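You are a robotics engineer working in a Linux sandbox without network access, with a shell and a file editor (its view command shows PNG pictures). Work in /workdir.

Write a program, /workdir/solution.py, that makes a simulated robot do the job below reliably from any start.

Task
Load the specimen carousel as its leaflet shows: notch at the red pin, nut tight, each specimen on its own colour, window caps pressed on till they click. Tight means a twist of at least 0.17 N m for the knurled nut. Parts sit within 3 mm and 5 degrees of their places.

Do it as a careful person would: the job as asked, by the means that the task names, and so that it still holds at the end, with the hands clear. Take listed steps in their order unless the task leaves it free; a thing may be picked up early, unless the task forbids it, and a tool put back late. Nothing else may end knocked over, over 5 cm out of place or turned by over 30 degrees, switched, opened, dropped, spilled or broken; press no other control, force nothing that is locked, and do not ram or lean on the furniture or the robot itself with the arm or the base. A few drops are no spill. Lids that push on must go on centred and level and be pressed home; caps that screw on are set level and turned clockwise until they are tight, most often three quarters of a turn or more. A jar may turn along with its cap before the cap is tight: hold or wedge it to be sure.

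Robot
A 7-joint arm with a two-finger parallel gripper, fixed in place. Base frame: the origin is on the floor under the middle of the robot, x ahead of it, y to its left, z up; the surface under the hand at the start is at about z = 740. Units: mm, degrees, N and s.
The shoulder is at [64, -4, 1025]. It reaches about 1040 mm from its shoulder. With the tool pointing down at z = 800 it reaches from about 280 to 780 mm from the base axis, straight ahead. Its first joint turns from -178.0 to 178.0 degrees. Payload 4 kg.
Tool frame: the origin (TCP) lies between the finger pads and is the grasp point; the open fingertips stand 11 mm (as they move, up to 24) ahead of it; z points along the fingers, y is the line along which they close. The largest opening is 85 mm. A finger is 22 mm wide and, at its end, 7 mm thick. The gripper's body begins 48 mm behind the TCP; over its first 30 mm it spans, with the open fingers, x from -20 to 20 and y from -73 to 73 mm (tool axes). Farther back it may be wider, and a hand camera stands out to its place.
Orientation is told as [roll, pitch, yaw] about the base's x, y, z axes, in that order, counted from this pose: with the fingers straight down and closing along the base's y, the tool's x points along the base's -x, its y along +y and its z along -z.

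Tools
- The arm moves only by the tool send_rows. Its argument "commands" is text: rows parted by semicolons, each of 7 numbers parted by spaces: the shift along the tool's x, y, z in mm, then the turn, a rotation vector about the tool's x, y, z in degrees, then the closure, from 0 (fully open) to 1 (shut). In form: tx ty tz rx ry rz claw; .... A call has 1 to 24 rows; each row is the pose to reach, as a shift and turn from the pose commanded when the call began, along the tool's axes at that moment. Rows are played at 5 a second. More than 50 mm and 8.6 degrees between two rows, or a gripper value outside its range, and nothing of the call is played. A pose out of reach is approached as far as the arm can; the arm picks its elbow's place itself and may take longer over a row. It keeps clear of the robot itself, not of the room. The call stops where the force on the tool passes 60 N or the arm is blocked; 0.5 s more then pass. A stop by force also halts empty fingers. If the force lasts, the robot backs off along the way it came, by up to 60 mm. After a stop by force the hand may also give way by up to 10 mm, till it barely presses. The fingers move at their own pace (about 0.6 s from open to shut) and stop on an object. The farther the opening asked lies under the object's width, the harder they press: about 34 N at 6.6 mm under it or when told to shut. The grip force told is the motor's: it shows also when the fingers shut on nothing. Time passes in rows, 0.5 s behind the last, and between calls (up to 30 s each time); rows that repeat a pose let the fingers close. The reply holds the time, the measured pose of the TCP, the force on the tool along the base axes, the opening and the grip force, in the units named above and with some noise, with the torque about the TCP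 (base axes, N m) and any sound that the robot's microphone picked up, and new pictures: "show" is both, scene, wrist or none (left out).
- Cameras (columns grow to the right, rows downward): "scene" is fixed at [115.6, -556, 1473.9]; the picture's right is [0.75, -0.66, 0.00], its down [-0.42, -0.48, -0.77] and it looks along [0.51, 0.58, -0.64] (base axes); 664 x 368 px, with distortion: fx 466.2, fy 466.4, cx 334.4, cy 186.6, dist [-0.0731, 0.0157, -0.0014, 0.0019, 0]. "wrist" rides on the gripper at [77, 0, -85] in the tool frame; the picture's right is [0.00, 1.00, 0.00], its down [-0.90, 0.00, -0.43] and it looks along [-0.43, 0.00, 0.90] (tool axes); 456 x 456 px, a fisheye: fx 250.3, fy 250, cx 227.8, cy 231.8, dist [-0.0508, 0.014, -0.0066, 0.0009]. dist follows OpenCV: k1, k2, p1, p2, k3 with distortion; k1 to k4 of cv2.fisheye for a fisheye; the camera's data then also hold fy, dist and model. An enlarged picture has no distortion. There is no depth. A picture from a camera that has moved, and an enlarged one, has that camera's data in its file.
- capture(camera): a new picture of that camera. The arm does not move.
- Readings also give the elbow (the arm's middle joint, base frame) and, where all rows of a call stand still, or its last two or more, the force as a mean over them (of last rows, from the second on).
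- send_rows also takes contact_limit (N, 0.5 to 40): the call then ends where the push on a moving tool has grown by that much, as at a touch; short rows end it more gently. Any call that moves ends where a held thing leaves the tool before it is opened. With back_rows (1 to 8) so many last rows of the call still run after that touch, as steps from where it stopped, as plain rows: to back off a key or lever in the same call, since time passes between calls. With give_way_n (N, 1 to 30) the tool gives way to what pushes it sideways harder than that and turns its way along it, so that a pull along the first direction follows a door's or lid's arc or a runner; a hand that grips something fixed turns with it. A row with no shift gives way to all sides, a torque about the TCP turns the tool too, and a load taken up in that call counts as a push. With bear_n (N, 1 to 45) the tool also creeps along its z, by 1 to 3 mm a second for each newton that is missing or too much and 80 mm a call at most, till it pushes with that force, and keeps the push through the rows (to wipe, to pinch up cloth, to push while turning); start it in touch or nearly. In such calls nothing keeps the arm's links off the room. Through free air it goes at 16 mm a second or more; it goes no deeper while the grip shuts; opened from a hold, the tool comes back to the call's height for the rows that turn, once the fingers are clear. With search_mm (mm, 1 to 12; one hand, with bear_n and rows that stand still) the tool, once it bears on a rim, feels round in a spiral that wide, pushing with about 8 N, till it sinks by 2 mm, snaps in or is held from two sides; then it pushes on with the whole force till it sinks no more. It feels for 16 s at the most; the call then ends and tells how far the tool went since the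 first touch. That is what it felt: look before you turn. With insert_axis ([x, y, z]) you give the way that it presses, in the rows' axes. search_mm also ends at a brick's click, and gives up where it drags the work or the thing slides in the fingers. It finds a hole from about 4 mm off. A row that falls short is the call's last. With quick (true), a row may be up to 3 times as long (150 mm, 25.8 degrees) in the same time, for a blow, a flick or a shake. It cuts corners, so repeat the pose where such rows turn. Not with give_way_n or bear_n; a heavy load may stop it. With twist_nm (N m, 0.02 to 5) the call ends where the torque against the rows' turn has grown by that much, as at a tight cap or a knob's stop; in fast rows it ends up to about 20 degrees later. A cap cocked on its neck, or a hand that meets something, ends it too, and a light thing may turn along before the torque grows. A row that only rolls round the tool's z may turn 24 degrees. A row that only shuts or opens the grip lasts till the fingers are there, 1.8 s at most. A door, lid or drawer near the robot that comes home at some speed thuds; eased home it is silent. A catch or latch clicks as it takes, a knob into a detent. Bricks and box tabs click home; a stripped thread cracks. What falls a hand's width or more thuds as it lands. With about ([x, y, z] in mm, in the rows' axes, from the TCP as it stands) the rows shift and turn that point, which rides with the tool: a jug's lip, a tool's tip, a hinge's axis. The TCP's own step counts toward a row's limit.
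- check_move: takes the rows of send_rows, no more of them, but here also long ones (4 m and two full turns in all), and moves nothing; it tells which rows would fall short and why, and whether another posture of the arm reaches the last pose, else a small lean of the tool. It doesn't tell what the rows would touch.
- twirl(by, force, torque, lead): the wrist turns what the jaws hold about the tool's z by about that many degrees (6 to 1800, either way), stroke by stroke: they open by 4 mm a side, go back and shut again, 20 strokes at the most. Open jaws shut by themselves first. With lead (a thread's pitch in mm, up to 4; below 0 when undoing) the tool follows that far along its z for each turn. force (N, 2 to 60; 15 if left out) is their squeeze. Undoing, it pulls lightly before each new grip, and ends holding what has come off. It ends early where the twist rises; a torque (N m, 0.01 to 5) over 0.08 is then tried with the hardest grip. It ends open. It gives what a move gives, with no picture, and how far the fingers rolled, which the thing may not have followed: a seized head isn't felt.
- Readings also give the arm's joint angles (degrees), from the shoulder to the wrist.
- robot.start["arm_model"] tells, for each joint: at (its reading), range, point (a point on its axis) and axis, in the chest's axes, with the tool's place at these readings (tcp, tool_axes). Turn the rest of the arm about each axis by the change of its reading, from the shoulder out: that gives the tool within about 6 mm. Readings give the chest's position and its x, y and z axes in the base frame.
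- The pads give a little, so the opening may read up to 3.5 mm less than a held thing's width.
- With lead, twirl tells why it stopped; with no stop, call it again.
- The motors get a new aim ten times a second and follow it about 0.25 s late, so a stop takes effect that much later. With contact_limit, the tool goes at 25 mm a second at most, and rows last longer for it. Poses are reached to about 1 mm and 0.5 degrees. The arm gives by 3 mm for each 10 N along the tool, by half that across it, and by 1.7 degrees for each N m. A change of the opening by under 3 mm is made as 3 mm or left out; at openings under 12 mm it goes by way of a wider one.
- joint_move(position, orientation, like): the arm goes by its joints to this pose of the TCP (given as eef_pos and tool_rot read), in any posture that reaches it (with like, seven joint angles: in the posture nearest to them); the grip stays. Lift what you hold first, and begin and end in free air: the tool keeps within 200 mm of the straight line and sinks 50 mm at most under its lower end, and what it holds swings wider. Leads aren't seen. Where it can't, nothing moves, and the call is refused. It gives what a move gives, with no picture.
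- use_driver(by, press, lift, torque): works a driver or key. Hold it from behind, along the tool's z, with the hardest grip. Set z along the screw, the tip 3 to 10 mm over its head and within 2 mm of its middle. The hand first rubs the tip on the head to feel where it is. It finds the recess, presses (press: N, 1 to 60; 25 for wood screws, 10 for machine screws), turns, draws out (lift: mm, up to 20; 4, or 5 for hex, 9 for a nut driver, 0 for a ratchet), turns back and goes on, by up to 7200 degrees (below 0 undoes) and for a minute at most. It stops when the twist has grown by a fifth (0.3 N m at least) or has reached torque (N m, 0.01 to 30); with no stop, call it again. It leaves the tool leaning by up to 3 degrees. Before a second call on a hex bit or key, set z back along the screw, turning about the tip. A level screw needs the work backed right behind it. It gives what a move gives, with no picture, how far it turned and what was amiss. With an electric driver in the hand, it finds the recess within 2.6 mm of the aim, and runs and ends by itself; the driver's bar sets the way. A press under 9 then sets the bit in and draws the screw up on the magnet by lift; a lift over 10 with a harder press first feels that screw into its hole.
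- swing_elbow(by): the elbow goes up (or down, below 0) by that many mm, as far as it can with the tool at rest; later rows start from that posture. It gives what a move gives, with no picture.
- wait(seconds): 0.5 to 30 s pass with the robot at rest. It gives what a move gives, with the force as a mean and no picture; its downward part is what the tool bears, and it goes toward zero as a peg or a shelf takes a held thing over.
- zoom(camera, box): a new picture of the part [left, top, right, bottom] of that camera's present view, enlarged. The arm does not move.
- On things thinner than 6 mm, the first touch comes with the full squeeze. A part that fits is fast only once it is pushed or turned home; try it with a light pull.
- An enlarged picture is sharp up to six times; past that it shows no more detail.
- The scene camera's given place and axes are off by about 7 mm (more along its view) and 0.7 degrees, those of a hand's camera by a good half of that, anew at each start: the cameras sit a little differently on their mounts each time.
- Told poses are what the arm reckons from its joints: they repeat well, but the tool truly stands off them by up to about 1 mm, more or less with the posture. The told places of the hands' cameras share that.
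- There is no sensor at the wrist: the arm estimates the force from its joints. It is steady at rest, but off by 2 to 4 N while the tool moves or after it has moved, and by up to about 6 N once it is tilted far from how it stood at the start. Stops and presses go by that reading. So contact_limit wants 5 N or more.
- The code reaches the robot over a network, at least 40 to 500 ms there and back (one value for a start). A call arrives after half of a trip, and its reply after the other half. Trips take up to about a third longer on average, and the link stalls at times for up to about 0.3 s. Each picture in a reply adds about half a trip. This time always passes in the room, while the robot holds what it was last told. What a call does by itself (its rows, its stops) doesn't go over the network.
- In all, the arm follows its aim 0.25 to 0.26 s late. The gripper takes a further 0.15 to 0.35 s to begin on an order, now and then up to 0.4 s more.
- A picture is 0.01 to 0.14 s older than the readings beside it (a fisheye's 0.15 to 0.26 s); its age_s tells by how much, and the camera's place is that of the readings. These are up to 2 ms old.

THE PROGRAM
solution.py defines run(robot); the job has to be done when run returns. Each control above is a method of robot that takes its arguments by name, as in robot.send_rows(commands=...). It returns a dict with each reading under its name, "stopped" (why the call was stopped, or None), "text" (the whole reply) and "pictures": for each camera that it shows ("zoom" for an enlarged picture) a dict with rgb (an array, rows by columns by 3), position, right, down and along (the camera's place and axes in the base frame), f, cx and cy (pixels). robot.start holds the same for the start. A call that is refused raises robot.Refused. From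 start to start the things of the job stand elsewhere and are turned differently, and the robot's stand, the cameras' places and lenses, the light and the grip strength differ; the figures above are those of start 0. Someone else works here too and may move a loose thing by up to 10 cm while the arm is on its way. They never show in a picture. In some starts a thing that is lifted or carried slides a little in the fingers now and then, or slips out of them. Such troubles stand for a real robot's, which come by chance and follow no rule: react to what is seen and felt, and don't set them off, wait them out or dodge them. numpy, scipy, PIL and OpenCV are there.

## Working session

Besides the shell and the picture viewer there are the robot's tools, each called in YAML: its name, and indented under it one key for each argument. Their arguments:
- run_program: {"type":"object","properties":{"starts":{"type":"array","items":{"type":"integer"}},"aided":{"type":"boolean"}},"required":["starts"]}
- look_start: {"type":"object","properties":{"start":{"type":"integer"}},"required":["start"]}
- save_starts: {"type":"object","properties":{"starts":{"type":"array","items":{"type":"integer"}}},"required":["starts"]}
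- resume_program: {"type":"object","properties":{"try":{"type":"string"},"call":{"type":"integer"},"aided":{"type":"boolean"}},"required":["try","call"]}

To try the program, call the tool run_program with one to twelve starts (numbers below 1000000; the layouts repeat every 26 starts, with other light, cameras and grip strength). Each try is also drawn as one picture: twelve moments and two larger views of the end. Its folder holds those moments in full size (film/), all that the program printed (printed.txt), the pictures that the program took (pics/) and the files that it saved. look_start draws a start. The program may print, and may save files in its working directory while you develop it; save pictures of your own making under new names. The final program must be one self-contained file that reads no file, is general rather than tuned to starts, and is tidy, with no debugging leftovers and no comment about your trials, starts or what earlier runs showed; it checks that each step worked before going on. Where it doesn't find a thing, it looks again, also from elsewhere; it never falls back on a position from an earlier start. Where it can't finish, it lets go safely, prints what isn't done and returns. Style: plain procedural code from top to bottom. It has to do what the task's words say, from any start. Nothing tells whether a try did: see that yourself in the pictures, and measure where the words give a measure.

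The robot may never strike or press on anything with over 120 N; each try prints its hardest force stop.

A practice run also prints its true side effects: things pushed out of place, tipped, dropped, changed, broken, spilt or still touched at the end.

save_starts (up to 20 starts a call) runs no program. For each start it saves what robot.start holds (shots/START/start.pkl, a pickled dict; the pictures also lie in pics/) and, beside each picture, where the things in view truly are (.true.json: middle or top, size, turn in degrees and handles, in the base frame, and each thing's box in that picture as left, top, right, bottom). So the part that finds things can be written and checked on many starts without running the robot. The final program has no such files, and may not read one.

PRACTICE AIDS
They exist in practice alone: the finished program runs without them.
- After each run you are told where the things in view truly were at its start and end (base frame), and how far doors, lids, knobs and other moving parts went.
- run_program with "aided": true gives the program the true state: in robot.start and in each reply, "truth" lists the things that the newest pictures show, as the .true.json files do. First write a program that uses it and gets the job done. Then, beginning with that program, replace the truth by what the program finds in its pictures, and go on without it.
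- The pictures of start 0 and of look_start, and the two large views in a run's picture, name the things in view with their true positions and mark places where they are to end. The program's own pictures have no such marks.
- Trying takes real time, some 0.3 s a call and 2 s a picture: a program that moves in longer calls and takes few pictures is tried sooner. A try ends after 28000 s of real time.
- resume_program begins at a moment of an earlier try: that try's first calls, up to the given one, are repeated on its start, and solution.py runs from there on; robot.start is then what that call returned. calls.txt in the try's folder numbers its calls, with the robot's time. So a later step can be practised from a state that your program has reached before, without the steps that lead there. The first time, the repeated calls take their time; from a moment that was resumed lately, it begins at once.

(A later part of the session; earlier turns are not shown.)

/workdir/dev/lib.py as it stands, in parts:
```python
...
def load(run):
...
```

```bash
cd /workdir && cmp solution.py runs/034_start78/solution.py && echo same; ls runs/034_start78; head -5 runs/034_start78/calls.txt; for n in 78 82 85 88 92 93 95 97 98 101 102 103; do echo "$n: $(cut -d' ' -f4- runs/034_start$n/calls.txt | sed 's/[0-9.]*//g' | sort | uniq -c | tr -s ' ' | tr '\n' ';' | cut -c1-400)"; done; cat > /tmp/m.py <<'E'
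import glob,cv2,numpy as np
ims=[]
for n in (78,82,85,88,92,93,95,97,98,101,102,103):
    f=sorted(glob.glob(f'/workdir/runs/034_start{n}/pics/*_zoom.png'))[-2]
    im=cv2.imread(f)[40:-40,40:-40]; im=cv2.resize(im,(440,440),interpolation=cv2.INTER_CUBIC)
    im=np.clip((im/255.)**0.8*270,0,255).astype(np.uint8)
    cv2.putText(im,str(n),(5,22),0,0.7,(0,255,255),2); ims.append(im)
cv2.imwrite('/workdir/pics/final12.png',np.vstack([np.hstack(ims[i:i+4]) for i in (0,4,8)]))
E
python /tmp/m.py
```

```text
same
calls.txt
film
film.png
pics
printed.txt
solution.py
1 1.4 s send_rows
2 9.3 s joint_move
3 11.2 s send_rows
4 11.3 s zoom
5 14.2 s send_rows
78:  3 joint_move; 278 send_rows; 1 swing_elbow; 4 twirl; 112 zoom;
82:  3 joint_move; 295 send_rows; 4 twirl; 126 zoom;
85:  3 joint_move; 367 send_rows; 2 swing_elbow; 5 twirl; 160 zoom;
88:  3 joint_move; 258 send_rows; 1 swing_elbow; 4 twirl; 110 zoom;
92:  3 joint_move; 347 send_rows; 1 swing_elbow; 4 twirl; 150 zoom;
93:  3 joint_move; 286 send_rows; 4 twirl; 114 zoom;
95:  3 joint_move; 274 send_rows; 4 twirl; 116 zoom;
97:  3 joint_move; 343 send_rows; 6 twirl; 161 zoom;
98:  3 joint_move; 302 send_rows; 1 swing_elbow; 4 twirl; 127 zoom;
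101:  4 joint_move; 351 send_rows; 4 twirl; 152 zoom;
102:  3 joint_move; 266 send_rows; 4 twirl; 106 zoom;
103:  3 joint_move; 246 send_rows; 4 twirl; 98 zoom;
```

View /workdir/pics/final12.png

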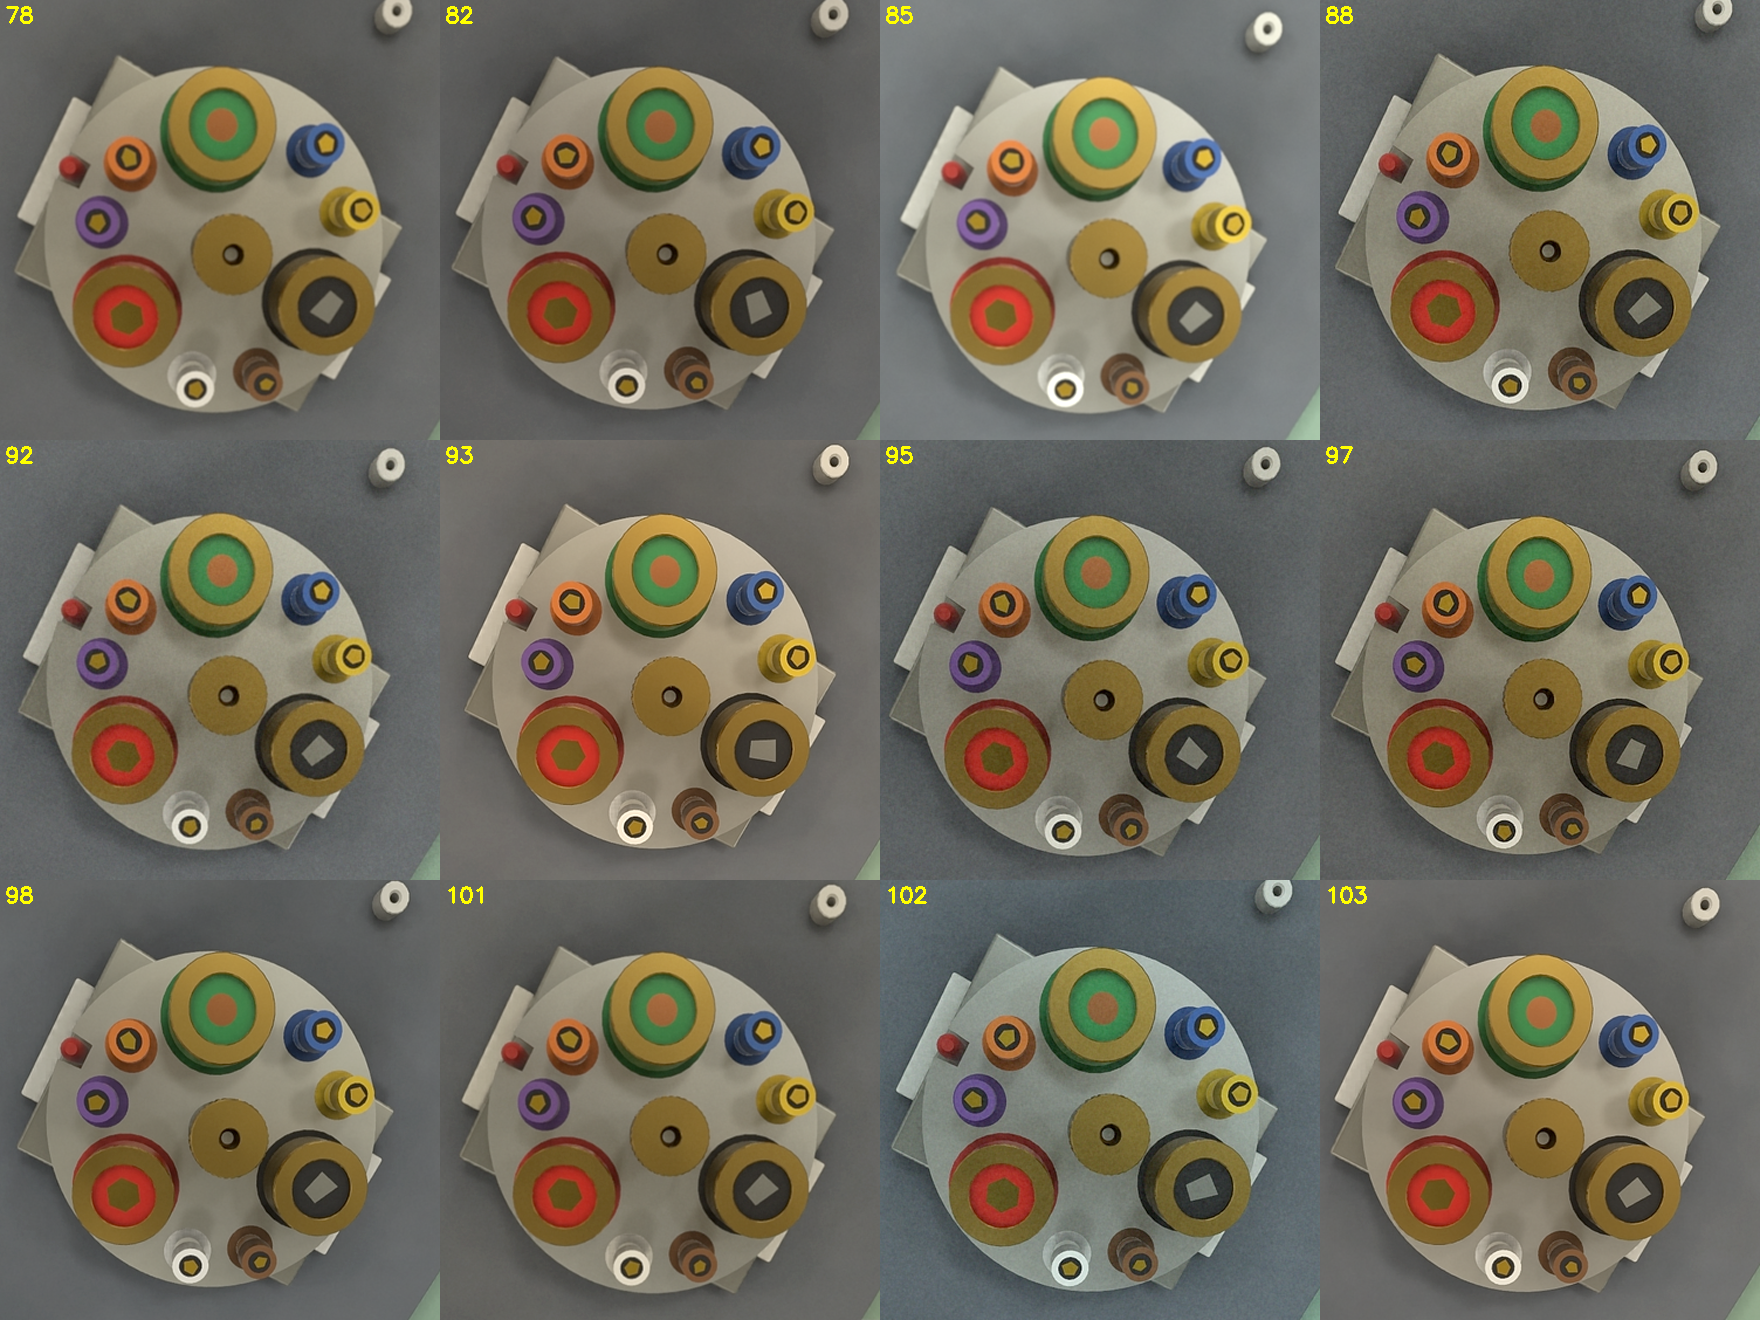

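View /workdir/runs/034_start92/film.png

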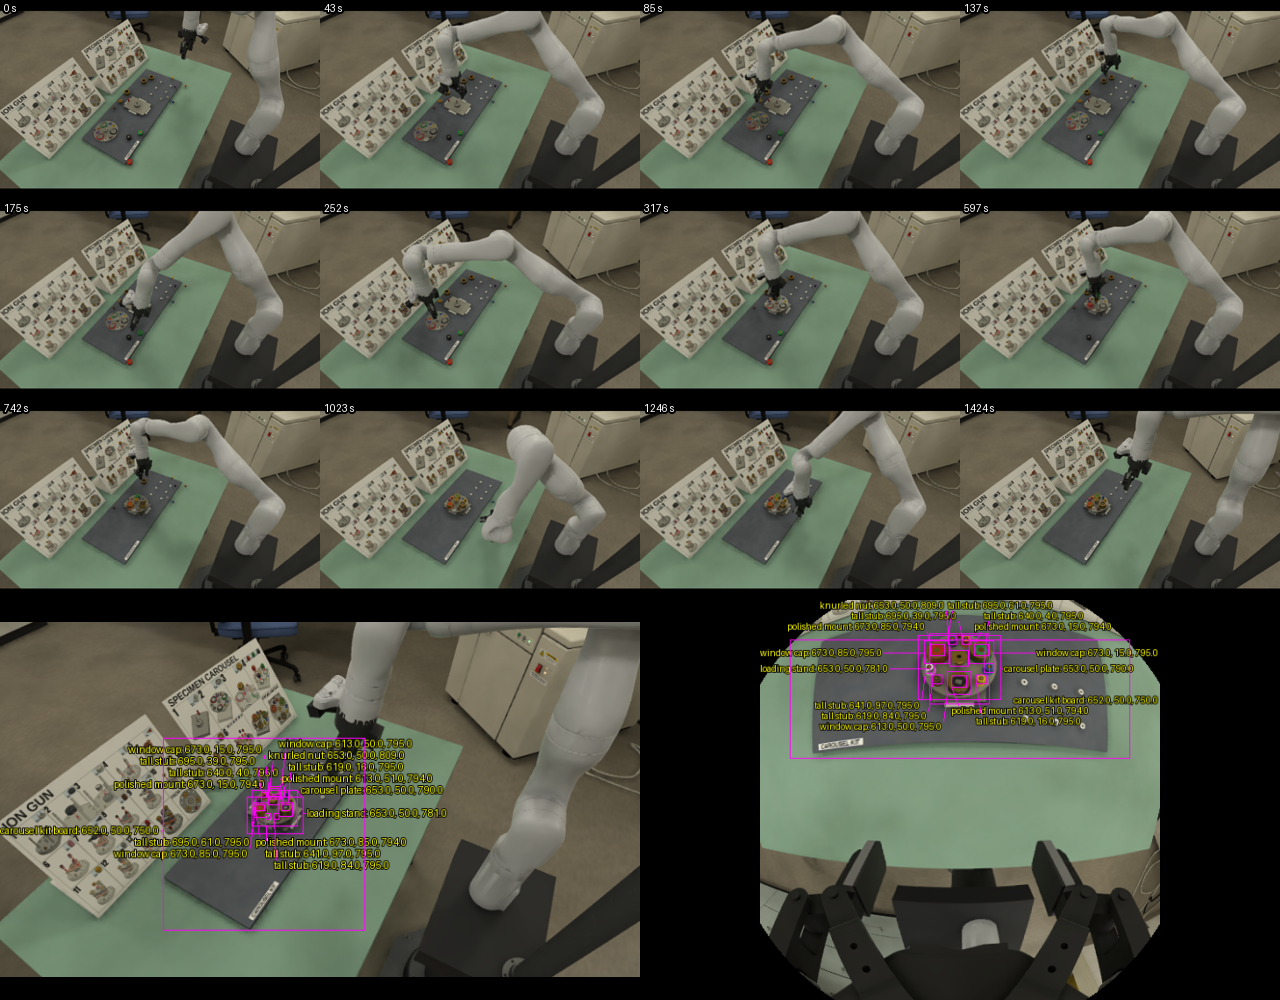

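```bash
cd /workdir && cat runs/034_start78/pics/$(ls runs/034_start78/pics | grep zoom.json | head -1); echo; cat > /tmp/c.py <<'E'
import glob,json,numpy as np,cv2
rows=[]
for n in (78,82,85,88,92,93,95,97,98,101,102,103):
    fs=sorted(glob.glob(f'/workdir/runs/034_start{n}/pics/*_zoom.json'))
    J=[json.load(open(f)) for f in fs]
    f0=J[0]['f']; z0=J[0]['position'][2]
    sv=[abs(j['f']-f0)<0.02*f0 and abs(j['position'][2]-z0)<12 for j in J]
    starts=[i for i in range(len(sv)-2) if all(sv[i:i+3]) and (i==0 or not sv[i-1])]
    print(n,len(J),starts)
    for i in starts[1:]: rows.append((n,i,[fs[k].replace('.json','.png') for k in range(i-6,i)]))
ims=[]
for n,i,ff in rows:
    r=np.hstack([cv2.resize(cv2.imread(f),(150,150),interpolation=cv2.INTER_AREA) for f in ff]); cv2.putText(r,f'{n}/{i}',(3,14),0,0.5,(0,255,255),1); ims.append(r)
if len(ims)%2: ims.append(ims[0]*0)
cv2.imwrite('/workdir/pics/research.png',np.vstack([np.hstack([ims[k],np.full((150,12,3),255,np.uint8),ims[k+1]]) for k in range(0,len(ims),2)]))
E
python /tmp/c.py
```

```text
{"position": [524.9, 34.1, 1080.9], "right": [0.0006, -1.0, -0.0054], "down": [-0.9634, -0.0021, 0.2681], "along": [-0.2681, 0.005, -0.9634], "f": 392.0, "cx": 229.9, "cy": 394.0, "age_s": 0.219}
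78 112 [0]
82 126 [0, 70, 91]
85 160 [0, 37, 78, 113]
88 110 [0, 37]
92 150 [0, 44, 111]
93 114 [0]
95 116 [0, 62, 91]
97 161 [0, 46, 61, 94, 113, 144]
98 127 [0, 100]
101 152 [0, 46, 129]
102 106 [0]
103 98 [0]
```

View /workdir/pics/research.png

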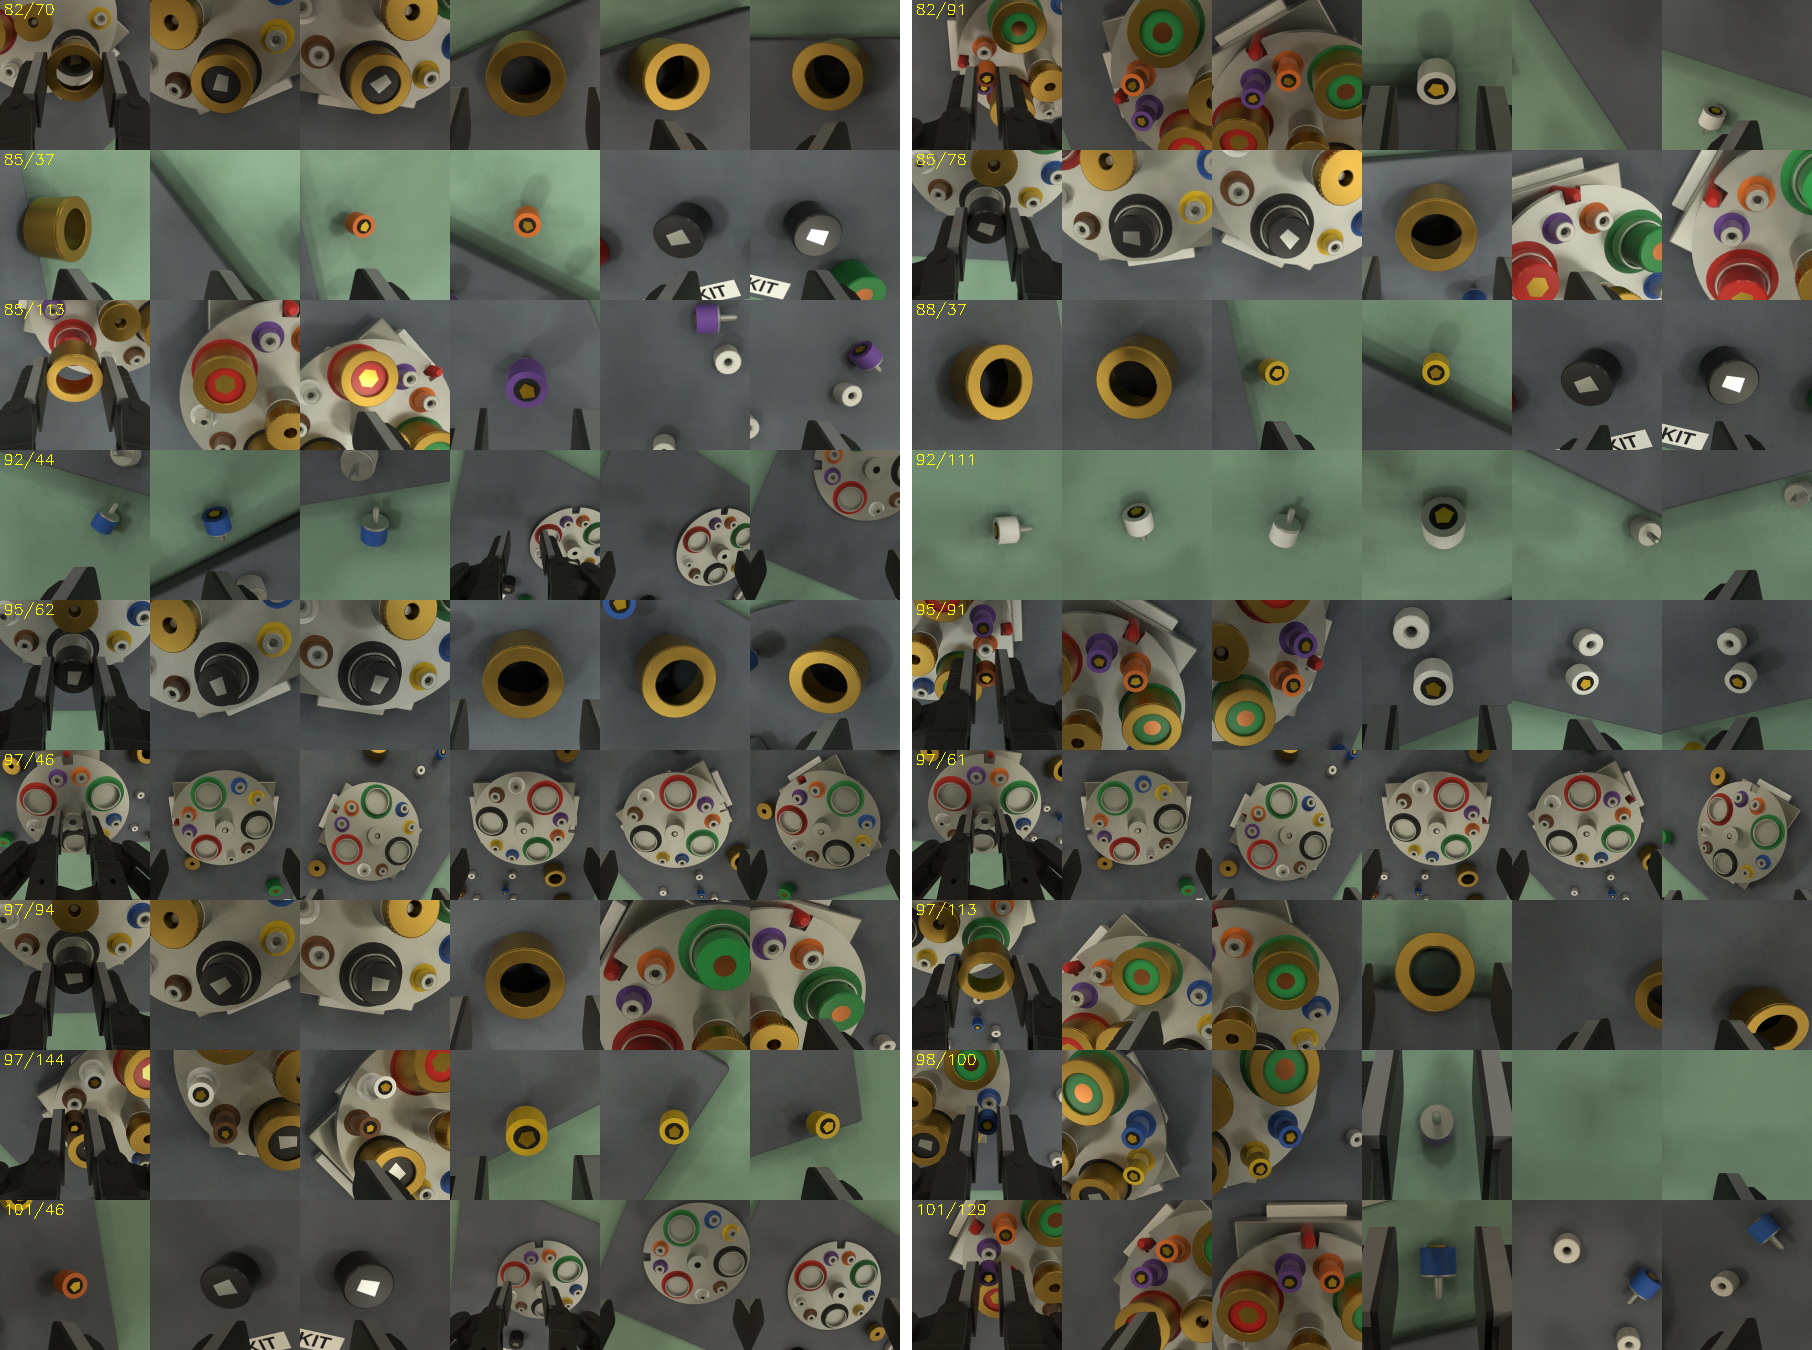

